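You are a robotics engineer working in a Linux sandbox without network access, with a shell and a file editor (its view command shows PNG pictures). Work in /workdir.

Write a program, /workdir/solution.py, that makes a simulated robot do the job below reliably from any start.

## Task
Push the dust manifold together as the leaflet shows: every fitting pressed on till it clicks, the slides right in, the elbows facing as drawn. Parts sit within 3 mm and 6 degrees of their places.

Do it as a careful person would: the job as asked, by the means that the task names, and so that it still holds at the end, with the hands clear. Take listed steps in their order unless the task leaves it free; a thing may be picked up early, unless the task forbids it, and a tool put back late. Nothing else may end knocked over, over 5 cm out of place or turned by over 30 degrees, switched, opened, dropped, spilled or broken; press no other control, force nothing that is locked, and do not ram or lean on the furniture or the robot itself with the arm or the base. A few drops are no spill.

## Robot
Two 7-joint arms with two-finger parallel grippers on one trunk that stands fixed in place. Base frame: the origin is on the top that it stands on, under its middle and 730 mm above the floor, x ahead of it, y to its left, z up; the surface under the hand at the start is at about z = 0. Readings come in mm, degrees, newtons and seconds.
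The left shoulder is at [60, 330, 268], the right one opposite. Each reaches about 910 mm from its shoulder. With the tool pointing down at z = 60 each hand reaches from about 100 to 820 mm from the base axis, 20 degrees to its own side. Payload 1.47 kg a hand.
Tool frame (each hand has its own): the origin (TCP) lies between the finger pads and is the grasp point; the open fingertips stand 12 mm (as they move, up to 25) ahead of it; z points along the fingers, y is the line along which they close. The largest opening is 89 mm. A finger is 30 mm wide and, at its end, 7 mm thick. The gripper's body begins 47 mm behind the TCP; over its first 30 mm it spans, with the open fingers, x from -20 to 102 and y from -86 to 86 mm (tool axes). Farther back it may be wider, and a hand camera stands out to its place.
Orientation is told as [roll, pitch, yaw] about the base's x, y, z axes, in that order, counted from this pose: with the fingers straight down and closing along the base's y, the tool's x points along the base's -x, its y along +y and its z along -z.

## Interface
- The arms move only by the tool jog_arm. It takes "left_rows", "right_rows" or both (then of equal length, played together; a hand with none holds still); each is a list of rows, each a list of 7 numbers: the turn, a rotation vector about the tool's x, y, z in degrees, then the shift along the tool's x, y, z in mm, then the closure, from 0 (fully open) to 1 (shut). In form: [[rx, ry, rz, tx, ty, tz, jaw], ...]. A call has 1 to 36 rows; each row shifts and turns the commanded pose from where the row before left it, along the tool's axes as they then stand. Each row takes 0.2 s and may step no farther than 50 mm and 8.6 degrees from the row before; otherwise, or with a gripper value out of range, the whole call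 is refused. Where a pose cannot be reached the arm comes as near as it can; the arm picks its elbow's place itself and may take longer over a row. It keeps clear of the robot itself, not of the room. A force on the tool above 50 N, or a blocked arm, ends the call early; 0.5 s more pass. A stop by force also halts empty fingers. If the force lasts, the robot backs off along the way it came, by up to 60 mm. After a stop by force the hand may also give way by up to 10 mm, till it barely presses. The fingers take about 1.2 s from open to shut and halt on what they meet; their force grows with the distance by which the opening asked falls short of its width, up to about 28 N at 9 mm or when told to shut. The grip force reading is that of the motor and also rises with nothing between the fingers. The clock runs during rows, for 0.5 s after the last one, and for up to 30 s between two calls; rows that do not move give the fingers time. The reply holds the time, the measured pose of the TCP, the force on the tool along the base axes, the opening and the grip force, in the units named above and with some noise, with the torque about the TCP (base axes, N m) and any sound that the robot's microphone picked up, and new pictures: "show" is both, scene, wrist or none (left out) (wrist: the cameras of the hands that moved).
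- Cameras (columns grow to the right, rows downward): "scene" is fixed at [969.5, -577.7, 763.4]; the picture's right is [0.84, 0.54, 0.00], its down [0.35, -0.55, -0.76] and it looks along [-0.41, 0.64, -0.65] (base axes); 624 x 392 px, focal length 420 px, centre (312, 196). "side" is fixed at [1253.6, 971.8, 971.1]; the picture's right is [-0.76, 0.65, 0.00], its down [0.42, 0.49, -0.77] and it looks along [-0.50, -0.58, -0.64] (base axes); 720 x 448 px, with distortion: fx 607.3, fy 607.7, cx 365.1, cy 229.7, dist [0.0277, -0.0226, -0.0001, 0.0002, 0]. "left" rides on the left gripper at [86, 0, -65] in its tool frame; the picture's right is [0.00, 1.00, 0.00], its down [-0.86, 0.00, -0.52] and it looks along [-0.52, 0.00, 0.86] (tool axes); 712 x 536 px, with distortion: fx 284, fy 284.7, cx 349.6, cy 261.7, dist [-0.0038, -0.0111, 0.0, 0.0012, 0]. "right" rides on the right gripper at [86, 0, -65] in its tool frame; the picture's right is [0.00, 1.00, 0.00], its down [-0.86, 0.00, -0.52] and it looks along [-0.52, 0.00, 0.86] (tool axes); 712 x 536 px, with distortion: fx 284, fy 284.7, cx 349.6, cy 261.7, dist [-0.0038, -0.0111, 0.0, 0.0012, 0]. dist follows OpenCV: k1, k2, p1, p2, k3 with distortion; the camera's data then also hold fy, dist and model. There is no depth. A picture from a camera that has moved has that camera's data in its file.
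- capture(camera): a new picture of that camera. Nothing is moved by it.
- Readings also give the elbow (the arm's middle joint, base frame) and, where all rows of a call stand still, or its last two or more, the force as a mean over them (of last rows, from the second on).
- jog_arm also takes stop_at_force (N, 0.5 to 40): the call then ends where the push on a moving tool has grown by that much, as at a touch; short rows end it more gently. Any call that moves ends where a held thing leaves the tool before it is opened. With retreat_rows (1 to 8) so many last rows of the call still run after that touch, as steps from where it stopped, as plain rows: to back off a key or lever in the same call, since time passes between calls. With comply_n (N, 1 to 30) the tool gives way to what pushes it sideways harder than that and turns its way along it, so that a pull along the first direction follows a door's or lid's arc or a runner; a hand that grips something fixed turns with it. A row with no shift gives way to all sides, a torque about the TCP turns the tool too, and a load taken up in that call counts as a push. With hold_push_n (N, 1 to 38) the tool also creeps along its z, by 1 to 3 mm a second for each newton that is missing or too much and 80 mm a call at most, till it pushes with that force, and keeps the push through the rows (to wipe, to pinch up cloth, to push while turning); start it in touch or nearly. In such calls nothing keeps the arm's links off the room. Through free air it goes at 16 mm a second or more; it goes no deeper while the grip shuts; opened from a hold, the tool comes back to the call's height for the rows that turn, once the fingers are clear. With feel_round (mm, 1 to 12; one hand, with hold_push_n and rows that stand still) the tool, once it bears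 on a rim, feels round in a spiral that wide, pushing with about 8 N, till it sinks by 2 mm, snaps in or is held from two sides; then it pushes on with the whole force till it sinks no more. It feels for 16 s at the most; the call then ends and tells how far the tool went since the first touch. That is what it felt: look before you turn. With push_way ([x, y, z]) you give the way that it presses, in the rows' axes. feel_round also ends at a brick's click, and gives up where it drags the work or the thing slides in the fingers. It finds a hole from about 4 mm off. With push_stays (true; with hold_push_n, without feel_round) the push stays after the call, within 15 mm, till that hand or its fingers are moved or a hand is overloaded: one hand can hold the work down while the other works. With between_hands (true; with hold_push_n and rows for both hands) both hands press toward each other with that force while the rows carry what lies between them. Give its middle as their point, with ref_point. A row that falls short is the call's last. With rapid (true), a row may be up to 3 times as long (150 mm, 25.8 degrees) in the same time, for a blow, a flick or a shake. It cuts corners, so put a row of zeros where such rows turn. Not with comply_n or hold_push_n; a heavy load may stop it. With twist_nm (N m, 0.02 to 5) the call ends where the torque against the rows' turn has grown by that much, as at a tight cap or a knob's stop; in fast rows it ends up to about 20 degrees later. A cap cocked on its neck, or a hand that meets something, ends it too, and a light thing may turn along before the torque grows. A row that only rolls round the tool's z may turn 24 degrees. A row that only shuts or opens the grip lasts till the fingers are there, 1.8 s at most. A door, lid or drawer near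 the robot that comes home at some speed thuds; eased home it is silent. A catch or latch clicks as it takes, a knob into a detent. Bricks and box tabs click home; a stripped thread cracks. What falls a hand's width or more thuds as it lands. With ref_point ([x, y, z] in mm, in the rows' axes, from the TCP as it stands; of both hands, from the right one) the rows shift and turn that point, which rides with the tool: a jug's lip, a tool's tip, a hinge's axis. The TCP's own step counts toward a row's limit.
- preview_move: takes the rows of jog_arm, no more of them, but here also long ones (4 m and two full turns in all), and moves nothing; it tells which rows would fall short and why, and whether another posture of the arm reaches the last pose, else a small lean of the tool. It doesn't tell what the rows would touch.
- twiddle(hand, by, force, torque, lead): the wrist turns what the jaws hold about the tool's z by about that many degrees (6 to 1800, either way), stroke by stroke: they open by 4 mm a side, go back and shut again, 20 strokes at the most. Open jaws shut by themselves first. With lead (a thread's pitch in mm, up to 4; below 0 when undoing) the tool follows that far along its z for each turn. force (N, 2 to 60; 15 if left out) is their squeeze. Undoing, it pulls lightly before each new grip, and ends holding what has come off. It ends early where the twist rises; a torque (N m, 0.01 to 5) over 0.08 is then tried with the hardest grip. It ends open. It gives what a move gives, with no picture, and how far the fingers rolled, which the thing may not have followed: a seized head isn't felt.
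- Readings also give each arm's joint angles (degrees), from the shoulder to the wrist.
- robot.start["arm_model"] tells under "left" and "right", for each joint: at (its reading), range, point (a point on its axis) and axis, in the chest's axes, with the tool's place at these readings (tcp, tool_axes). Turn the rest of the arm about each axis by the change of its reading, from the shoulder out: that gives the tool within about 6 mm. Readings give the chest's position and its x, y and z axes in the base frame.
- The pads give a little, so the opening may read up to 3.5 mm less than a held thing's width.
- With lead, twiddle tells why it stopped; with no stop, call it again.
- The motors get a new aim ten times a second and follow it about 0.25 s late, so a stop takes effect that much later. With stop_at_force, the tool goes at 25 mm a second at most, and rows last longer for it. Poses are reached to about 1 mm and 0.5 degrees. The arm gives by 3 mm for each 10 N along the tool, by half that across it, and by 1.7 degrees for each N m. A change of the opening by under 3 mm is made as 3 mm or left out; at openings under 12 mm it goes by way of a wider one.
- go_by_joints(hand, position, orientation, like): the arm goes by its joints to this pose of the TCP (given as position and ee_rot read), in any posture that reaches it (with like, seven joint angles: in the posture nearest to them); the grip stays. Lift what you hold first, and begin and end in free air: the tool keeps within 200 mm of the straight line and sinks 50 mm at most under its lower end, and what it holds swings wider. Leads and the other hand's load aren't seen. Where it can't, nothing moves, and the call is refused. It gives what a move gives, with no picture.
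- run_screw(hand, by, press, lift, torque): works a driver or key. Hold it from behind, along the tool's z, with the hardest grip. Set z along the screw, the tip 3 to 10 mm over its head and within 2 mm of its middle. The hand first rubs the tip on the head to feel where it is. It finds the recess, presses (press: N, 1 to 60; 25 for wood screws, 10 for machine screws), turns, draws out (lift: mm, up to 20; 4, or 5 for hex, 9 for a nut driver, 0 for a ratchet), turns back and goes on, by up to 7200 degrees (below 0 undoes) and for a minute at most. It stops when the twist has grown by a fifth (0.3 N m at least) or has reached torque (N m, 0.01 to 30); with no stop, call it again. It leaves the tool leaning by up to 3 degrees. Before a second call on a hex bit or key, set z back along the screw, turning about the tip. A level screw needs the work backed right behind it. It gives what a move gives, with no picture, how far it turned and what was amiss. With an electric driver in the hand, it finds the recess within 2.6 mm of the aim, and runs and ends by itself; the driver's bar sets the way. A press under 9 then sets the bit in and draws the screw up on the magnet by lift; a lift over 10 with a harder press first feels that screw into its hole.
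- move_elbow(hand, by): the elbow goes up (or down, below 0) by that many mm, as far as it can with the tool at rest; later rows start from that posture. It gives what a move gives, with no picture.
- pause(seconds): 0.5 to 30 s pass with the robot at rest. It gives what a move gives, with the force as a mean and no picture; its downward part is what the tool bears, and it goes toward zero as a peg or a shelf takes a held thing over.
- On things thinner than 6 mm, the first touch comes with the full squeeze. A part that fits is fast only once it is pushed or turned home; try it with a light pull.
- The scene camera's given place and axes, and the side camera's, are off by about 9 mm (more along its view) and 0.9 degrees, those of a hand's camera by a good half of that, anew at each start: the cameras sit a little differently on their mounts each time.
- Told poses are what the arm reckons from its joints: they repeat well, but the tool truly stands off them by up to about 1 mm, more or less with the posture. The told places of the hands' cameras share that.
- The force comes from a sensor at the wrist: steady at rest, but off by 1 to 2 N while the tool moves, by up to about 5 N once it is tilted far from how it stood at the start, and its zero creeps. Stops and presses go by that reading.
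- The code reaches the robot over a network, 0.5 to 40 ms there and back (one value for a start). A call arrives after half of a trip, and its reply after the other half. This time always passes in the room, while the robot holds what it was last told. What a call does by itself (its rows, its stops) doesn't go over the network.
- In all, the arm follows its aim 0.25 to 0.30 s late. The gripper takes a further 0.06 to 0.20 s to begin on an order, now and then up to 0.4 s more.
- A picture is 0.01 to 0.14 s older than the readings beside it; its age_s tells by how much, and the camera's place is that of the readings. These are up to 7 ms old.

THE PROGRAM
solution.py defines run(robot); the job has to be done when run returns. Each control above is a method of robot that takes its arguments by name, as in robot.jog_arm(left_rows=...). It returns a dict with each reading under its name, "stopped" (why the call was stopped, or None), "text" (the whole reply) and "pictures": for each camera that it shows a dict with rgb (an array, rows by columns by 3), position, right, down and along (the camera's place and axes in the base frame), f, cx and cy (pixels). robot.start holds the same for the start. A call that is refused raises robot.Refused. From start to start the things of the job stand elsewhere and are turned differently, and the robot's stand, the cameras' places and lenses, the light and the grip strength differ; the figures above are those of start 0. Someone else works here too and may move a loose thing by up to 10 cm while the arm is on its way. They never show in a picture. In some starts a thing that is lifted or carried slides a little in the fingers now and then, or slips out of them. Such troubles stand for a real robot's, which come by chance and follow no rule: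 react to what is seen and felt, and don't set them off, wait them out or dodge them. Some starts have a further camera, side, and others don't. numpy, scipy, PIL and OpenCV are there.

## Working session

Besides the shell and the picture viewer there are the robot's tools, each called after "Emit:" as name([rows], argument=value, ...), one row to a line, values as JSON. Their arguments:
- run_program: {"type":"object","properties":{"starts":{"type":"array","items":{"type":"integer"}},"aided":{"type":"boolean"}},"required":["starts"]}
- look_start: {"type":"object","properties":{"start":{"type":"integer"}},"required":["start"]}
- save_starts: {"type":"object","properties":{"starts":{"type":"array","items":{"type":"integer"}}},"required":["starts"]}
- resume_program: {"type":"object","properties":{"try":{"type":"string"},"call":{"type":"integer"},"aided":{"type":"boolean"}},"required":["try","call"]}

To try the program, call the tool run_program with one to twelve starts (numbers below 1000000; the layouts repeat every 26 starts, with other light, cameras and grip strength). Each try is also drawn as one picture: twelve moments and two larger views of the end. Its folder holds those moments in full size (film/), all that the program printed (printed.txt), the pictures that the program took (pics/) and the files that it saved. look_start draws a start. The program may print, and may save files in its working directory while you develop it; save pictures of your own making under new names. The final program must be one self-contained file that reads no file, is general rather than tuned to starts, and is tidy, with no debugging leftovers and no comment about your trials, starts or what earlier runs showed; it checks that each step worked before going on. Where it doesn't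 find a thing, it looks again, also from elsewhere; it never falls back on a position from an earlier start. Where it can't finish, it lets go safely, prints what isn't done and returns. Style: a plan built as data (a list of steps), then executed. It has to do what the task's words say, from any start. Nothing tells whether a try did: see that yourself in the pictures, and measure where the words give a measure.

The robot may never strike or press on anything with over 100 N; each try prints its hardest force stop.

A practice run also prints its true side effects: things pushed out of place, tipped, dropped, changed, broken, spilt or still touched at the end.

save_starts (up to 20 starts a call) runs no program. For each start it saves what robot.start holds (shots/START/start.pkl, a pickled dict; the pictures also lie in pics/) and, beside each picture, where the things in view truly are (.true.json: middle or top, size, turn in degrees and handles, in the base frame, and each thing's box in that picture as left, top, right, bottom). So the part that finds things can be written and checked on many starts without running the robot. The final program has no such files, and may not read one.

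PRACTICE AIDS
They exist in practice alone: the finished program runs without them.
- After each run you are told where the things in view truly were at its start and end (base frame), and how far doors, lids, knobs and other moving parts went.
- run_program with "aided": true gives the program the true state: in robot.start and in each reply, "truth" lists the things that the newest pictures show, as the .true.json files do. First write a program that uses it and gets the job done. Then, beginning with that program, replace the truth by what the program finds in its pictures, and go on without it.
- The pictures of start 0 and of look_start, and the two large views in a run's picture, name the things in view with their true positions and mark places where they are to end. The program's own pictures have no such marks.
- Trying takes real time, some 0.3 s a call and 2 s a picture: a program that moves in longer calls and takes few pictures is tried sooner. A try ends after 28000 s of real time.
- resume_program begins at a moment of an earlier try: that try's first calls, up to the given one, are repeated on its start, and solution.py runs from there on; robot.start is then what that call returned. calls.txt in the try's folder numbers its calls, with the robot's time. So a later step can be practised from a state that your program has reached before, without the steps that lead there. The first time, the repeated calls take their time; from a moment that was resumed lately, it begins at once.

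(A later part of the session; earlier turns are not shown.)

```bash
cd /workdir && cat src/d_body.py src/f_vision.py
```

```text
# ---------------------------------------------------------------- the robot's body

WIDEST = 89.0
NO_BALLS = np.zeros((0, 4))
TOOL_DOWN = np.diag([-1.0, 1.0, -1.0])
HAND_CAMERA = pose((86, 0, -65), np.array([[0, 1, 0], [-.8549, 0, -.5189], [-.5189, 0, .8549]]).T)


def balls_at(centres, radius):
    """Balls are rows of x, y, z and radius."""
    centres = np.asarray(centres, float)
    return np.concatenate([centres, np.broadcast_to(radius, centres.shape[:-1])[..., None]], -1)


def balls_in(low, high, radius):
    """Balls that fill a box and bulge a little over its faces."""
    inset = .8 * radius
    grid = [np.linspace(a + inset, b - inset, 1 + int(np.ceil((b - a - 2 * inset) / (2 * radius))))
            for a, b in zip(low, high)]
    return balls_at(list(product(*grid)), radius)


def carry_balls(frame, balls):
    return balls_at(carry(frame, balls[:, :3]), balls[:, 3])


def gap_between(these, those):
    """The least gap between two sets of balls; the first may be a stack of sets."""
    apart = cdist(these[..., :3].reshape(-1, 3), those[:, :3]) - those[:, 3]
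    return (apart.min(1).reshape(these.shape[:-1]) - these[..., 3]).min(-1)


def cut_by_balls(points, eye, balls):
    """Whether one of the balls lies between each of the points and the eye."""
    offsets, lengths = balls[:, :3] - eye, np.linalg.norm(points - eye, axis=1)
    along = unit(points - eye) @ offsets.T
    return np.any((np.sum(offsets ** 2, axis=1) - along ** 2 < balls[:, 3] ** 2) & (along > 0) & (along < lengths[:, None]), axis=1)


def fingertip(opening):
    """How far the fingertips stand ahead of the TCP."""
    return np.sqrt(55 ** 2 - (opening / 2 - 9) ** 2) - 30


PAD = np.vstack([balls_in((-15, 0, -12), (15, 7, 0), 2.2), balls_in((-15, 0, -40), (15, 7, -12), 4.38),
                 balls_in((-9, 7, -48), (9, 15, -10), 5)])
PALM = np.vstack([balls_in((-24, -53, -80), (24, 53, -48), 11), balls_in((-35, -53, -160), (35, 53, -80), 24),
                  balls_at(between((30, 0, -126), (84, 0, -90), 14), 12),
                  balls_at([(94, 0, -83), (-46, 0, -92), (-46, 0, -111), (0, 0, -175)], [25, 21, 21, 52])])


@cache
def gripper_balls(opening):
    """The gripper in the tool's frame."""
    opening = min(opening, WIDEST)
    root = np.array([0, opening / 2, fingertip(opening)])
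    hinge, knuckle = root + (0, 10, -47), root + (0, 38, -79)
    links = np.vstack([between(hinge, knuckle, 8), [knuckle], between(knuckle, (0, 35, -91), 14),
                       between(hinge, (0, 20, -76), 14) + 6 * X, between(hinge, (0, 20, -76), 14) - 6 * X])
    finger = np.vstack([PAD + [*root, 0], balls_at(links, 10)])
    return np.vstack([finger, finger * [1, -1, 1, 1], PALM])


def rough_gripper_balls(opening):
    """A few large balls that hold the gripper."""
    side, tip = opening / 2, fingertip(opening)
    half = np.array([(0, side + 5, tip - 11, 20), (0, side + 8, tip - 38, 22), (0, side + 30, tip - 75, 25),
                     (0, 28, -72, 37), (0, 25, -120, 48)])
    middle = [(94, 0, -83, 26), (60, 0, -108, 22), (-42, 0, -101, 30), (0, 0, -170, 55)]
    return np.vstack([half, half * [1, -1, 1, 1], middle])


def mast_balls():
    """The camera mast that stands between the arms."""
    return np.vstack([balls_at([(-10, 0, 20), (0, 0, 65), (-50, 0, 75), (-95, 0, 75)], 54),
                      balls_at(between((-20, 0, 100), (-190, 0, 900), 30), 36)])


class Linkage:
    """One arm's kinematics. Postures are stacks of seven joint angles."""
    COUNTS, GIRTHS = [5, 1, 2, 7, 2, 3], [55, 66, 60, 52, 50, 50]
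    HOUSINGS = [52, 36, 66, 72, 68] + [75, 75, 52, 52, 52, 52]
    # Which of the balls make up the shoulder's hub, the bulk next to it, all beyond these, the upper arm and the wrist.
    HUB, BULK, BEYOND, UPPER, WRIST = slice(1), slice(1, 5), slice(5, None), slice(11, 19), slice(-5, None)

    def __init__(self, model, chest):
        self.rest, self.limits = np.array(model["at"]), np.array(model["range"]).T + np.outer((1, -1), (8, 4, 8, 4, 10, 4, 4))
        self.points, self.axes = carry(chest, model["point"]), unit(model["axis"]) @ chest[:3, :3].T
        self.tool = chest @ pose(model["tcp"], Rotation.from_matrix(np.transpose(model["tool_axes"])).as_matrix())
        self.twists = np.zeros((7, 4, 4))
        self.twists[:, :3, :3] = np.cross(np.eye(3), self.axes[:, None])
        self.twists[:, :3, 3] = np.cross(self.points, self.axes)
        self.limits[1, [3, 5]] = 147, 150
        self.bounds = self.limits.copy()
        self.shoulder = self.points[0]
        self.column = balls_at(between(self.shoulder * [1, 1, 0], self.shoulder, 30), 58)
        low, high = (-140, -45, -80, 15, -170, -60, 0), (140, 100, 80, 145, 170, 150, 0)
        self.samples = np.random.default_rng(0).uniform(low, high, (40000, 7))
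        self.sample_tools = self.forward(self.samples)[0]
        self.finder = cKDTree(self.bearing(self.sample_tools))

    @staticmethod
    def bearing(tools):
        return np.hstack([tools[:, :3, 3] - 247 * tools[:, :3, 2], 200 * tools[:, :3, 2]])

    def forward(self, postures):
        """The tool's pose, and a point and the axis of each joint."""
        angles = np.radians(postures - self.rest)[..., None, None]
        turns = np.eye(4) + np.sin(angles) * self.twists + (1 - np.cos(angles)) * (self.twists @ self.twists)
        for i in range(1, 7):
            turns[..., i, :, :] = turns[..., i - 1, :, :] @ turns[..., i, :, :]
        points = (turns[..., :3, :3] @ self.points[..., None])[..., 0] + turns[..., :3, 3]
        return turns[..., 6, :, :] @ self.tool, points, (turns[..., :3, :3] @ self.axes[..., None])[..., 0]

    def solve(self, targets, postures, rounds=14):
        """The postures near the given ones that put the tool at the targets, and which of them get there."""
        postures = np.clip(postures, *self.bounds)
        for _ in range(rounds):
            tools, points, axes = self.forward(postures)
            miss = np.hstack([(targets[..., :3, 3] - tools[:, :3, 3]) / 5,
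                              rotvec_of(targets[..., :3, :3] @ np.swapaxes(tools[:, :3, :3], 1, 2))])
            rates = np.dstack([np.cross(axes, tools[:, None, :3, 3] - points) * np.radians(1 / 5), axes])
            rates[:, 0] *= (self.bounds[0, 0] < postures[:, :1]) & (postures[:, :1] < self.bounds[1, 0])
            step = (rates @ np.linalg.solve(np.swapaxes(rates, 1, 2) @ rates + 1e-3 * np.eye(6), miss[..., None]))[..., 0]
            postures = np.clip(postures + step / np.maximum(1, abs(step).max(1, keepdims=True) / 25), *self.bounds)
        return postures, np.linalg.norm(miss, axis=1) < .1

    @staticmethod
    def definite(postures):
        """The postures, moved off those where two joints line up, for there the tool's pose leaves the posture open."""
        return np.copysign(np.maximum(abs(postures), (0, 7, 0, 0, 0, 8, 0)), postures)

    def guesses(self, targets, count):
        """For each target, so many sampled postures that come near it; all past the twentieth have the shoulder turned over."""
        nearest = self.finder.query(self.bearing(targets), count)[1]
        roll = np.swapaxes(self.sample_tools[nearest, :3, :3], -1, -2) @ targets[:, None, :3, :3]
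        postures = self.samples[nearest]
        postures[..., 6] = azimuth_of(roll[..., 0]) * np.sign(self.axes[6] @ self.tool[:3, 2])
        postures[:, 20:, :3] = postures[:, 20:, :3] * (1, -1, 1) - np.sign(postures[:, 20:, :3]) * (180, 0, 180)
        return postures

    def strain(self, postures):
        """Grows with a twisted, stretched or nearly singular posture, and near the ends of the joints."""
        slack = np.minimum(postures - self.limits[0], self.limits[1] - postures)
        return (np.maximum(15 - slack, 0).sum(-1) / 8 + abs(postures[..., 2]) / 60 + abs(postures[..., 4]) / 120
                + np.maximum(30 - abs(postures[..., 5]), 0) / 10 + np.maximum(-20 - postures[..., 1], 0) / 10
                + np.maximum(55 - postures[..., 3], 0) / 12 + np.maximum(7 - abs(postures[..., 1]), 0) / 12)

    def balls(self, postures):
        """The tool's pose, and the moving links as balls."""
        tools, points, axes = self.forward(postures)
        shoulder, upper, elbow, wrist, flange = (points[..., i, :] for i in (1, 2, 3, 5, 6))
        forearm = wrist + .75 * np.sum((elbow - wrist) * axes[..., 4, :], -1, keepdims=True) * axes[..., 4, :]
        chain = np.stack([shoulder, upper, elbow, forearm, wrist, flange - 97 * tools[..., :3, 2], flange], -2)
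        links = [balls_at(chain[..., i, :] * (1 - part) + chain[..., i + 1, :] * part, self.GIRTHS[i])
                 for i, count in enumerate(self.COUNTS) for part in np.arange(count) / count]
        onward, inward = unit(upper - shoulder), -np.sign(self.shoulder[1]) * axes[..., 1, :]
        housings = [shoulder + on * onward + aside * inward for on, aside in ((0, 81), (22, 102), (59, 81), (117, 81), (88, 40))]
        housings += [joint + aside * axes[..., i, :] for i, joint in ((3, elbow), (5, wrist), (5, .7 * wrist + .3 * forearm))
                     for aside in (-45, 45)]
        return tools, np.stack([*map(balls_at, housings, self.HOUSINGS), *links], -2)


class Obstacles:
    """Everything below a floor, and a cloud of points on the things that stand above it."""

    def __init__(self, things, floor=0.0):
        points = np.vstack([floor * Z] + [carry(thing.pose, thing.shape.cloud) for thing in things])
        self.floor, self.tree = floor, cKDTree(points[points[:, 2] >= floor], balanced_tree=False, compact_nodes=False)

    def gap(self, balls, enough=30.0):
        """The least gap to a set of balls, or to each of a stack of sets, as far as it is under enough."""
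        radii = balls.reshape(-1, *balls.shape[-2:])[0, :, 3]
        gaps = np.minimum(balls[..., 2] - radii - self.floor, enough)
        for group in (radii <= 5, (radii > 5) & (radii <= 26), radii > 26):
            if group.any():
                apart = self.tree.query(balls[..., group, :3], distance_upper_bound=radii[group].max() + enough)[0]
                gaps[..., group] = np.minimum(gaps[..., group], apart - radii[group])
        return gaps.min(-1)


@dataclass
class Room:
    """What the cameras don't make out but has to be reckoned with: the wall behind the bench, and other work that may
    stand along it beyond the ends of this job. The frame's x runs along the bench and its y toward the wall."""
    frame: np.ndarray = field(default_factory=pose)
    wall: float = np.inf
    ends: tuple = (-np.inf, np.inf)

    def gap(self, balls):
        x, y, z = np.moveaxis(carry(inverse(self.frame), balls[..., :3]), -1, 0)
        beside = np.max([np.minimum(x - self.ends[0], self.ends[1] - x), 300 - y, z - 300], 0)
        return (np.minimum(self.wall - y, beside) - balls[..., 3]).min(-1)


# ---------------------------------------------------------------- pictures

class Camera:
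    """A camera, how it sits compared with what is told of it, and its latest cast of colour and brightness."""
    stiffness, damping = (0,) * 6, (.05, .05, .05, 3, 3, 3)

    def __init__(self, name):
        self.name, self.mount, self.cast = name, np.eye(4), np.zeros(3)

    def nudge(self, change):
        self.mount = self.mount @ twist(np.zeros(3), change)


class View:
    """A picture, the camera that took it and how much of it the robot covered."""
    BORDER, HEADINGS = 80, 8
    stiffness, damping = STEADY, DAMPING

    def __init__(self, picture, camera, robot_balls):
        self.picture, self.camera, self.robot_balls = picture, camera, robot_balls
        axes = np.transpose([picture["right"], picture["down"], picture["along"]])
        self.told = pose(picture["position"], Rotation.from_matrix(axes).as_matrix())
        self.focal = np.array([picture["f"], picture.get("fy", picture["f"])], float)
        self.centre = np.array([picture["cx"], picture["cy"]], float)
        self.size = np.array(picture["rgb"].shape[1::-1])
        self.lens = [float(k) for k in picture.get("dist", np.zeros(5))]
        self.image = cv2.GaussianBlur(np.sqrt(picture["rgb"].astype(np.float32) / 255), (0, 0), .7)
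        self.cast, self.covered_for, self.covered, self.cue_maps = camera.cast, None, None, {}

    @property
    def pose(self):
        return self.told @ self.camera.mount

    @property
    def eye(self):
        return self.pose[:3, 3]

    def nudge(self, change):
        self.told = self.pose @ twist(np.zeros(3), change) @ inverse(self.camera.mount)

    def local(self, points):
        return carry(inverse(self.pose), points)

    def pixels(self, local):
        """Where points in the camera's frame appear; those behind it land far outside the picture."""
        depth = np.maximum(local[..., 2], 1e-3)
        x, y = np.clip(local[..., 0] / depth, -50, 50), np.clip(local[..., 1] / depth, -50, 50)
        k1, k2, p1, p2, k3 = self.lens
        square = np.minimum(x * x + y * y, 1.3 * float(np.sum((self.size / 2 / self.focal) ** 2)))
        grown = 1 + square * (k1 + square * (k2 + square * k3)) + 2 * np.clip(p1 * y + p2 * x, -.1, .1)
        return np.stack([x * grown + p2 * square, y * grown + p1 * square], -1) * self.focal + self.centre

    def project(self, points):
        return self.pixels(self.local(points))

    def scale_at(self, point):
        """Pixels to a mm."""
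        return self.focal[0] / max(self.local(point)[2], 30)

    @property
    def cover(self):
        """For each pixel, the depth at which the robot blocks it."""
        if self.covered_for is not self.camera.mount:
            self.covered_for, self.covered = self.camera.mount, np.full(self.size[::-1], np.inf, np.float32)
            local, radii = self.local(self.robot_balls[:, :3]), self.robot_balls[:, 3]
            pixels, depths = self.pixels(local), local[:, 2]
            for i in np.argsort(-depths):
                if depths[i] > 1.5 * radii[i] and abs(pixels[i]).max() < 2000:
                    radius = self.focal[0] * radii[i] * np.linalg.norm(local[i]) / depths[i] ** 2
                    cv2.circle(self.covered, np.round(pixels[i]).astype(int).tolist(), int(radius) + 3, depths[i], -1)
        return self.covered

    def sees(self, points, things=()):
        """Which of the points are in the picture and hidden neither by the robot nor by the things."""
        local, eye = self.local(points), self.eye
        pixels = self.pixels(local)
        seen = np.all((pixels > 4) & (pixels < self.size - 5), axis=1) & (local[:, 2] > 20)
        seen[seen] = self.cover[tuple(pixels[seen, ::-1].astype(int).T)] > local[seen, 2]
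        rays = unit(points - eye)
        for thing in things:
            off = thing.middle - eye
            near = seen & (off @ off - (rays @ off) ** 2 < thing.shape.radius ** 2)
            if near.any():
                back = inverse(thing.pose)
                seen[near] = ~thing.shape.hides(carry(back, points[near]), carry(back, eye))
        return seen

    def tones(self):
        """The three measures by which paints are told apart, for each pixel."""
        red, green, blue = cv2.split(np.log(cv2.GaussianBlur(self.picture["rgb"], (0, 0), .8).astype(np.float32) + 8))
        return np.dstack([red - green, green - blue, (red + green + blue) / 3])

    def balance(self, things):
        """Takes out the picture's cast of colour and brightness, by the bare wood and the grey boards in it."""
        tones, casts = self.tones(), [np.tile(self.camera.cast, (20, 1))]
        for thing, (name, tone) in product(things, (("wood", (.21, .29, 5.15)), ("grey", (0, -.01, 4.7)))):
            points = carry(thing.pose, thing.shape.painted(name)[::20])
            columns, rows = np.round(self.project(points[self.sees(points, things)])).astype(int).T
            casts.append(tones[rows, columns] - tone)
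        casts = np.vstack(casts)
        self.cast = self.camera.cast = np.median(casts[abs(casts[:, :2]).max(1) < .15], 0)
        self.cue_maps = {}
        self.__dict__.pop("paints", None)

    @cached_property
    def paints(self):
        """For each paint and pixel, from 0 to 255, how well the two agree."""
        measures = list(zip(cv2.split(self.tones() - self.cast.astype(np.float32)), (.04, .04, .2)))
        return np.stack([(255 * np.prod([np.clip(.5 + np.minimum(value - low, high - value) / (2 * softness), 0, 1)
                                         for (value, softness), (low, high) in zip(measures, ranges)], 0)).astype(np.uint8)
                         for ranges in PAINTS.values()])

    @cached_property
    def edges(self):
        """For each heading and pixel, from 0 to 255, how clearly an edge runs that way."""
        dx, dy = (cv2.Sobel(self.image, cv2.CV_32F, *order, scale=1 / 8) for order in ((1, 0), (0, 1)))
        xx, yy, xy = (cv2.GaussianBlur(cv2.transform(a * b, np.ones((1, 3))), (0, 0), .8)
                      for a, b in ((dx, dx), (dy, dy), (dx, dy)))
        energy = xx + yy
        energy += .016 ** 2 + .3 * cv2.GaussianBlur(energy, (0, 0), 2.5)
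        angles = 2 * np.pi * np.arange(self.HEADINGS) / self.HEADINGS
        return np.stack([(255 * np.maximum((yy - xx) * float(np.cos(a)) - 2 * xy * float(np.sin(a)), 0) / energy).astype(np.uint8)
                         for a in angles])

    def cues(self, slack):
        """Half-size maps of the evidence for each heading of edge within so many pixels, and for each paint."""
        if slack not in self.cue_maps:
            disc = cv2.getStructuringElement(cv2.MORPH_ELLIPSE, (2 * slack + 1, 2 * slack + 1))
            edges = np.stack([cv2.GaussianBlur(cv2.dilate(edge, disc)[::2, ::2].astype(np.float32), (0, 0), .3 * slack)
                              for edge in self.edges])
            edges -= cv2.GaussianBlur(edges.mean(0), (0, 0), 1.5 * slack)
            maps = np.vstack([edges / 2, self.paints[:, ::2, ::2] * np.float32(.4) - 60]) * np.isinf(self.cover[::2, ::2])
            self.cue_maps[slack] = np.pad(maps.astype(np.int8), [(0, 0)] + 2 * [(self.BORDER, self.BORDER)])
        return self.cue_maps[slack]

    def nearest_edges(self, pixels, normals, widths):
        """How far along each normal the likeliest edge lies, and how far it can be trusted."""
        reach = np.ceil(2.5 * widths.max() + 1)
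        offsets = np.arange(-reach, reach + .1, .5)
        lines = (pixels[:, None] + offsets[:, None] * normals[:, None]).astype(np.float32)
        along = normals[:, None, ::-1].astype(np.float32) * np.float32([1.2, -1.2])
        left, right = (cv2.remap(self.image, lines + aside, None, cv2.INTER_LINEAR, borderMode=cv2.BORDER_REPLICATE)
                       for aside in (along, -along))
        middle = (left + right) / 2
        slope = np.linalg.norm(middle[:, 2:] - middle[:, :-2], axis=2)
        skew = np.linalg.norm((left - right)[:, 2:-2], axis=2) / 2.4
        before, peak, after, offsets = slope[:, :-2], slope[:, 1:-1], slope[:, 2:], offsets[2:-2]
        trust = (peak >= before) * (peak > after) * peak ** 2 / (peak ** 2 + .018 ** 2 + 6 * skew ** 2)
        trust = trust * np.exp(-.5 * (offsets / widths[:, None]) ** 2)
        best = np.arange(len(pixels)), trust.argmax(1)
        bend = np.minimum(before[best] - 2 * peak[best] + after[best], -1e-9)
        return offsets[best[1]] + np.clip(.25 * (before[best] - after[best]) / bend, -.5, .5), trust[best]

    def measure(self, thing, others, slack, count):
        """For the thing's visible edge points: where they are, how a shift moves them, the misses and the trust."""
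        points, tangents = thing.shape.edges(carry(inverse(thing.pose), self.eye), count)
        points, tangents = carry(thing.pose, points), tangents @ thing.pose[:3, :3].T
        seen = self.sees(points, others)
        points, tangents = points[seen], tangents[seen]
        if not len(points):
            return points, points, np.zeros(0), np.zeros(0)
        pixels, *nudged = self.project(points + np.vstack([np.zeros(3), np.eye(3)])[:, None] * .01)
        rates = np.stack(nudged - pixels, 1) / .01
        normals = unit(np.einsum("ni,nij->nj", tangents, rates))[:, ::-1] * [1, -1]
        widths = np.clip(slack * self.focal[0] / self.local(points)[:, 2], .9, 14)
        misses, trust = self.nearest_edges(pixels, normals, widths)
        return points, np.einsum("nij,nj->ni", rates, normals) / widths[:, None], misses / widths, trust


def refine(things, views, slacks, others=(), count=400, also=()):
    """Moves the things, and also some cameras on their mounts or single views, until the edges meet those seen."""
    owners = [*things, *also]
    block = {owner: slice(6 * i, 6 * i + 6) for i, owner in enumerate(owners)}
    stiffness, damping = (np.concatenate([getattr(owner, name) for owner in owners]) for name in ("stiffness", "damping"))
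    moved = np.zeros(len(damping))
    for slack in slacks:
        rates, misses, trusts = [], [], []
        for thing, view in product(things, views):
            points, pulls, miss, trust = view.measure(thing, [t for t in others if t is not thing], slack, count)
            rate = np.zeros((len(points), len(damping)))
            for owner in block.keys() & {thing, view, view.camera}:
                pivot, axes = (thing.middle, thing.axes) if owner is thing else (view.eye, -view.pose[:3, :3])
                rate[:, block[owner]] = np.hstack([pulls @ axes, np.radians(np.cross(points - pivot, pulls)) @ axes])
            rates.append(rate), misses.append(miss), trusts.append(trust)
        rates, misses, trusts = np.vstack(rates), np.concatenate(misses), np.concatenate(trusts)
        change, spring = np.zeros(len(damping)), stiffness * min(.7 / slack, 1) ** 2
        for _ in range(5):
            weighted = rates.T * trusts / (1 + (misses - rates @ change) ** 2 / .6) ** 2
            change = np.linalg.solve(weighted @ rates + np.diag(spring + damping), weighted @ misses - spring * moved)
        moved += change
        for owner in owners:
            owner.nudge(change[block[owner]])


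def support(thing, views, others=(), slack=.5):
    """From 0 to 1, how well the views bear out a thing's edges and paint; what cannot be seen earns little."""
    others = [other for other in others if other is not thing]
    edges, paints = [np.full(25, .25)], [np.full(5, .5)]
    for view in views:
        edges.append(view.measure(thing, others, slack, 300)[3])
        points, paint = thing.shape.skin(carry(inverse(thing.pose), view.eye), 80)
        points = carry(thing.pose, points)
        seen = view.sees(points, others)
        columns, rows = np.round(view.project(points[seen])).astype(int).T
        paints.append(view.paints[paint[seen], rows, columns] / 255)
    return np.concatenate(edges).mean() * np.concatenate(paints).mean() ** (.15 if thing.in_shadow else .5)


def scan(shape, poses, shifts, views, slack):
    """Shifts each pose to where the shape's sketch suits the views best; gives the poses and their scores."""
    scores = np.zeros((len(poses), len(shifts)), np.float32)
    for view in views:
        maps = view.cues(int(np.clip(round(slack * view.scale_at(carry(poses, shape.middle).mean(0))), 1, 8)))
        height, width = maps.shape[1:]
        for start in range(0, len(poses), 250):
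            frames = inverse(view.pose) @ poses[start:start + 250]
            edges, tangents, skin, paints = shape.sketch(unit(inverse(frames)[:, :3, 3] - shape.middle))
            pixels = view.pixels(carry(frames, np.hstack([edges, skin])))
            ahead = view.pixels(carry(frames, edges + tangents)) - pixels[:, :edges.shape[1]]
            headings = np.round(azimuth_of(ahead) * view.HEADINGS / 180).astype(int) % view.HEADINGS
            spots = np.clip(pixels / 2 + view.BORDER + .5, view.BORDER / 2, np.subtract((width, height), view.BORDER / 2 + 1))
            spots = spots.astype(int) @ (1, width) + np.hstack([headings, paints + view.HEADINGS]) * height * width
            middles = carry(frames, shape.middle)[:, None]
            moves = (view.pixels(middles + shifts @ view.pose[:3, :3]) - view.pixels(middles)) / 2
            moves = np.round(np.clip(moves, -view.BORDER / 2, view.BORDER / 2)).astype(int) @ (1, width)
            cells = spots.astype(np.int32)[..., None] + moves.astype(np.int32)[:, None]
            scores[start:start + 250] += maps.ravel().take(cells).sum(1, dtype=np.int16)
    return shifted(poses, shifts[scores.argmax(1)]), scores.max(1) / (shape.SKETCH_EDGES + shape.SKETCH_SKIN) / len(views)


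def distinct(shape, poses, scores, count, apart):
    """The best poses that differ from each other by so many mm."""
    corners = carry(poses, shape.middle + .6 * (shape.high - shape.low) * np.vstack([np.eye(3), -np.eye(3)]))
    scores, chosen = scores.copy(), []
    while len(chosen) < count and np.isfinite(scores.max()):
        chosen.append(scores.argmax())
        scores[np.linalg.norm(corners - corners[chosen[-1]], axis=2).mean(1) < apart] = -np.inf
    return chosen
```

```bash
cd /workdir && cat src/g_find.py dev_head.py
```

```text
# ---------------------------------------------------------------- finding things

CLOSING_IN = 3, 2.5, 2, 1.4, 1, .7
SURE, FAIRLY_SURE, DOUBTFUL, LOST = .42, .33, .27, .2


def grid(xs, ys, zs=(0,)):
    return np.stack(np.meshgrid(xs, ys, zs), -1).reshape(-1, 3).astype(float)


def yawed(rotations, step, span=360):
    """Each of the rotations, turned about the vertical in steps."""
    return (turn(np.arange(0, span, step)[:, None] * Z)[:, None] @ np.asarray(rotations)).reshape(-1, 3, 3)


def resting(shape, rotations, spots):
    """Poses in which the shape, turned each way, has its middle over each spot and its lowest point on it."""
    places = -rotations @ shape.middle
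    places[:, 2] = -(rotations[:, 2] @ shape.hull.T).min(1)
    return pose(places + spots[:, None], rotations).reshape(-1, 4, 4)


def best_fits(thing, poses, views, others, slacks, count=200):
    """Copies of the thing fitted from each of the poses, with their support, the best first."""
    fits = []
    for start in poses:
        fit = replace(thing, pose=start)
        refine([fit], views, slacks, others, count)
        fits.append((support(fit, views, others, slacks[-1]), fit))
    return sorted(fits, key=lambda pair: -pair[0])


def fit_near(part, views, others):
    """The best fit of a part that may have shifted and tipped from its pose; a pinched one only along the pads."""
    if part.stiffness == PINCHED:
        steps = np.arange(-18, 19, 3)
        tips, shifts = np.arange(-40, 41, 4)[:, None] * part.axes[:, 1], grid(steps, [0], steps) @ part.axes.T
    else:
        tips = np.vstack([np.zeros(3)] + [angle * spread(angle ** 2 // 4) for angle in (8, 16, 24, 32)])
        part, shifts = replace(part, stiffness=FREE), grid(*[np.arange(-12, 13, 3)] * 3)
    poses, scores = scan(part.shape, pose(part.middle, turn(tips)) @ pose(-part.middle) @ part.pose, shifts, views, 2.2)
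    return best_fits(part, [part.pose, *poses[distinct(part.shape, poses, scores, 5, 3)]], views, others, CLOSING_IN)[0]


def fit_in(view, thing, others):
    """A thing as one view has it, which may be some mm from where other views have it, since the arms err differently."""
    thing, slacks = replace(thing, stiffness=STEADY), (4, *CLOSING_IN)
    near = best_fits(thing, [thing.pose], [view], others, slacks, 700)[0]
    if near[0] > SURE:
        return near
    starts = shifted(thing.pose, 5 * level(np.arange(0, 360, 45)) @ view.pose[:3, :3].T)
    far = best_fits(thing, starts, [view], others, slacks, 700)[0]
    return far if far[0] > near[0] + .04 else near


def fits_of_large(thing, rotations, centre, reach, views, others, known=()):
    """The likeliest poses of a large thing within reach of a point on the bench, with those thought of before."""
    steps = np.arange(-reach // 60, reach // 60 + 1) * 60
    spots = grid(steps, steps)
    spots = spots[np.linalg.norm(spots, axis=1) < reach] + centre * (X + Y)
    shifts = grid(np.arange(-25, 26, 10), np.arange(-25, 26, 10))
    poses, scores = scan(thing.shape, resting(thing.shape, rotations, spots), shifts, views, 9)
    return best_fits(thing, [*known, *poses[distinct(thing.shape, poses, scores, 10, 25)]], views, others, (12, 8, 6, 4, 3))


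def stances(part):
    """Orientations spread over all that look different."""
    if part.is_round:
        return np.stack([swing(Z, axis) for axis in np.vstack([Z, -Z, level(np.arange(0, 360, 10)), spread(260)])])
    tilts = np.stack([swing(up, Z) for up in np.vstack([np.eye(3), -np.eye(3), spread(120)])])
    return yawed(tilts[azimuth_of(tilts[:, 2]) % 360 < 360 / part.sides], 15)


def look_alikes(part):
    """A part's pose, and those with its ends swapped, which can be mistaken for it."""
    flips = [X - Z] if part.kind == "elbow" else [X] if part.is_round else [X, Y]
    return [part.pose] + [part.pose @ turned_about(part.shape.middle, 180 * unit(axis)) for axis in flips]


def overlaps(a, b):
    """Whether two things, where they are thought to be, take up the same room."""
    distance = np.linalg.norm(a.middle - b.middle)
    if distance > a.shape.radius + b.shape.radius:
        return False
    a, b = sorted((a, b), key=lambda thing: thing.shape.radius)
    apart = b.shape.tree.query(carry(inverse(b.pose) @ a.pose, evenly(a.shape.points, 150)), distance_upper_bound=4)[0]
    return distance < 18 or np.isfinite(apart).mean() > .3


def views_of(point, views, others, count):
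    """The views that show a point best, from directions that differ."""
    views = [view for view in views if view.sees(point[None], others)[0]]
    rays = unit([view.eye - point for view in views]).reshape(-1, 3)
    merits, chosen = np.array([min(view.scale_at(point), 1.6) * view.local(point)[2] / np.linalg.norm(view.eye - point)
                               for view in views]), []
    for _ in range(min(count, len(views))):
        chosen.append(merits.argmax())
        merits *= np.minimum(angle_between(rays, rays[chosen[-1]]) / 40, 1)
    return [views[i] for i in dict.fromkeys(chosen)]


def votes(points, views, others=()):
    """For each paint and point, from 0 to 1, how far the views agree that the point has that paint."""
    sums, weights = np.zeros((len(PAINTS), len(points)), np.float32), np.full(len(points), .7)
    for view in views:
        seen = view.sees(points, others)
        columns, rows = np.round(view.project(points[seen])).astype(int).T
        weight = np.minimum((350 / np.linalg.norm(points[seen] - view.eye, axis=1)) ** 3, 1.5)
        sums[:, seen] += view.paints[:, rows, columns] * weight / 255
        weights[seen] += weight
    return sums / weights


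def dip(profile):
    """How far a profile sinks between higher values on both sides."""
    return (np.minimum(np.maximum.accumulate(profile), np.maximum.accumulate(profile[::-1])[::-1]) - profile).max()


def slot_shade(gate, view, others):
    """How many pixels high a view shows the side of a gate where its slot should be, and how dark a band runs along it."""
    r = gate.radius
    face = carry(gate.pose, grid([*np.linspace(-.8, .8, 9) * r, -r - 5.2, r + 5.2], [-r - 8], np.linspace(16.5, 26.7, 18)))
    pixels, seen = view.project(face).reshape(11, 18, 2).astype(np.float32), view.sees(face, others).reshape(11, 18).all(1)
    if seen[:9].sum() < 4 or not seen[9:].any() or angle_between(view.eye - face.mean(0), -gate.pose[:3, 1]) > 78:
        return 0.0, 0.0
    light = 2 * np.log(cv2.remap(view.image, pixels, None, cv2.INTER_LINEAR).max(2) + .02)
    middle, margins = np.median(light[:9][seen[:9]], 0), light[9:][seen[9:]].mean(0)
    height = abs(np.linalg.det([unit(pixels[8, 9] - pixels[0, 9]), pixels[4, -1] - pixels[4, 0]]))
    return height, min(dip(middle), dip(middle - margins))


# ================= development tracing (not part of the final program)
import builtins, pickle, time, traceback
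_f = open("log.txt", "w"); _p = open("states.pkl", "wb"); _G = dict(depth=0, pics=0, calls=0, truth={}, bench=None, fits=[], stack=[], fitter=None)
def print(*a): builtins.print(*a, file=_f, flush=True)
def note(*a): print('  ' * _G['depth'], *a)
np.set_printoptions(precision=1, suppress=True, linewidth=200)
_call = Rig.call
CAP = 3000
class Overtime(BaseException): pass
def _logged(self, control, **k):
    if self.reading['t'] > CAP: raise Overtime()
    try:
        r = _call(self, control, **k)
    except Halt as e:
        note('REFUSED', control, e, np.round(k.get('like', 0))); raise
    _G['calls'] += 1
    R = self.reading; side = k.get('hand') or ('left' if 'left_rows' in k else 'right')
    extra = [l for l in R['text'].split('\n') if not l.startswith(('left_', 'right_', 'chest', 't:', 'left joints', 'right joints'))]
    note('. #%d %.0fs' % (_G['calls'], R['t']), control[:3], side[0], R[side + '_position'], 'F', R[side + '_wrist_force'], 'w', R[side + '_opening'], ' '.join('%s=%s' % (a[:4], b) for a, b in k.items() if a in ('stop_at_force', 'hold_push_n', 'feel_round', 'comply_n')),
          ('dq %.0f' % (dq := abs(np.array(k['like']) - R[side + '_joint angles']).max()) + (' like %s got %s' % (np.round(k['like']), np.round(R[side + '_joint angles'])) if dq > 20 or k['like'][1] < -35 else '')) if 'like' in k else '', ('STOP ' + str(r)) if r else '', *extra)
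    return r
Rig.call = _logged
def _state():
    b = _G['bench']; f = _G['fitter']
    return dict(poses={t.name: t.pose for t in [b.chamber, b.leaflet, *b.pegs, *b.parts.values()]}, boards=[x.pose for x in b.boards], fitted={p.name: p.sits for p in b.parts.values() if p.fitted},
                cams={a.side: (a.camera.mount, a.camera.cast) for a in b.rig.arms}, arms={a.side: (a.aim, a.jaw, a.parked) for a in b.rig.arms}, reading={k: v for k, v in b.rig.reading.items() if k not in ('pictures', 'truth')},
                stack=list(_G['stack']), calls=_G['calls'], part=f.part.name if f else _G.get('sought'), grasp=f and f.grasp, holder=f and f.holder and f.holder.side)
def _look(rig, cam):
    r = rig.robot.capture(camera=cam.name); _G['calls'] += 1; _G['pics'] += 1
    for t in r.get('truth', []): _G['truth'][t['name']] = t
    pic = r['pictures'][cam.name]
    pickle.dump(dict(_state(), kind='pic', n=_G['pics'], side=cam.name, pic={k: v for k, v in pic.items() if k != 'rgb'}, truth=r.get('truth')), _p); _p.flush()
    note('. #%d PIC %d %s' % (_G['calls'], _G['pics'], cam.name))
    return View(pic, cam, np.vstack([mast_balls()] + [arm.outline() for arm in rig.arms]))
Rig.look = _look
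def _tname(p):
    return {'cap': 'green blanking cap', 'adaptor': 'vacuum hose adaptor', 'gate': p.colour + ' blast gate', 'slide': p.colour + ' gate slide', 'riser': p.name + ' pipe', 'elbow': p.name.replace('elbow', 'pipe elbow')}[p.kind]
def _vs(p):
    t = _G['truth'].get(_tname(p))
    if not t or p.pose is None: return ''
    return 'err %s tilt %.1f/%s yaw %.1f/%s' % (p.middle - t['centre'], angle_between(p.pose[:3, 2], Z), t['tilt'], azimuth_of(p.pose[:3, 0]), t['yaw'])
_best_fits = best_fits
def best_fits(*a):
    r = _best_fits(*a); _G['fits'].append(r[0][0] if r else 0); return r
_shade = slot_shade
def slot_shade(*a):
    r = _shade(*a); r[0] > 4 and _G['fits'].append(round(r[0]) + min(r[1], .99)); return r
def _trace(cls, name, after=None):
    fn = getattr(cls, name)
    def w(self, *a, **k):
        if cls is Fitter: _G['fitter'] = self
        if name == 'confirm': _G['fitter'] = None; _G['sought'] = a[0].name
        if cls is Job: _G['bench'] = self.bench
        label = name + ''.join(' ' + str(getattr(x, 'part', '') or getattr(x, 'name', '')) for x in a[:1])
        if name == 'fit' and cls is Job: pickle.dump(dict(_state(), kind='step', step=a[0].part), _p); _p.flush()
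        note('>', label); _G['depth'] += 1; _G['stack'].append(name); n = len(_G['fits']); t = time.process_time()
        old = getattr(self, 'grasp', None)
        try:
            r = fn(self, *a, **k)
            note('<', name, ' '.join('%.2f' % x for x in _G['fits'][n:][-8:]) if after else '', after(self, a, r, old) if after else '', 'cpu %.0f' % (time.process_time() - t) if time.process_time() - t > 3 else '') if after or time.process_time() - t > 3 else None
            return r
        except Halt as e:
            if not getattr(e, 'told', 0): note('!! HALT', name, e, ' '.join('%.2f' % x for x in _G['fits'][n:][-8:])); e.told = 1
            raise
        except Exception as e:
            if not getattr(e, 'told', 0): note('!! HALT BUG', name, repr(e), traceback.format_exc()[-900:]); e.told = 1
            raise
        finally: _G['depth'] -= 1; _G['stack'].pop()
    setattr(cls, name, w)
def _delta(a, b):
    c = inverse(a) @ b; return '%s %s' % (c[:3, 3], rotvec_of(c[:3, :3]))
_trace(Job, 'survey', lambda s, a, r, o: ''.join('\n      %s %s' % (p.name, 'MISSING' if p.pose is None else _vs(p)) for p in s.bench.parts.values()))
_trace(Job, 'fit'); _trace(Job, 'stand_clear')
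_trace(Bench, 'confirm', lambda s, a, r, o: '%s %s' % (bool(r), _vs(a[0]))); _trace(Bench, 'find_slot', lambda s, a, r, o: '%s %s' % (r, _vs(a[0]))); _trace(Bench, 'tour')
_trace(Planner, 'next_move', lambda s, a, m, o: ('%.1f ' % m.cost + ('' if m.seats else 'REST ') + ' '.join('%s%.0f/%.0f' % (h.arm.side[0], s.grips.widths[h.grip], angle_between(h.tool[:3, 2], -Z)) for h in m.holds)) if m else 'NONE')
for _n in 'pick_up hand_over set_down seat press_on slide_in press_home push_on let_go make_room'.split(): _trace(Fitter, _n)
_trace(Fitter, 'sighting', lambda s, a, r, o: _delta(a[1], r))
_trace(Fitter, 'check_grasp', lambda s, a, r, o: _delta(o, s.grasp) + ' ' + _vs(s.held))
_trace(Bench, 'manifold_in', lambda s, a, r, o: 'seat %s tilt %.1f' % ((s.seat_of(a[1], r) - s.seat_of(a[1]))[:3, 3], angle_between(r.pose[:3, 2], Z)))
_trace(Fitter, 'inspect', lambda s, a, r, o: '%.1f mm %.1f deg %s ' % (np.linalg.norm(r[0]), r[1], r[0]) + _vs(s.part))
_trace(Fitter, 'call_helper', lambda s, a, r, o: r and 'angle %.0f' % angle_between(carry(r.tool, HAND_CAMERA[:3, 3]) - s.held.middle, carry(s.holder.tool, HAND_CAMERA[:3, 3]) - s.held.middle))
_run = run
RESUME = None
def run(robot):
    t = time.time()
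    try:
        pickle.dump(dict(kind='start', start={k: v for k, v in robot.start.items() if k != 'pictures'}), _p)
        for x in robot.start.get('truth', []): _G['truth'][x['name']] = x
        _run(robot)
    except BaseException:
        print(traceback.format_exc()); builtins.print('CRASH', traceback.format_exc()[-300:])
    print('real %.0f cpu %.0f calls %d pics %d' % (time.time() - t, time.process_time(), _G['calls'], _G['pics']))
```

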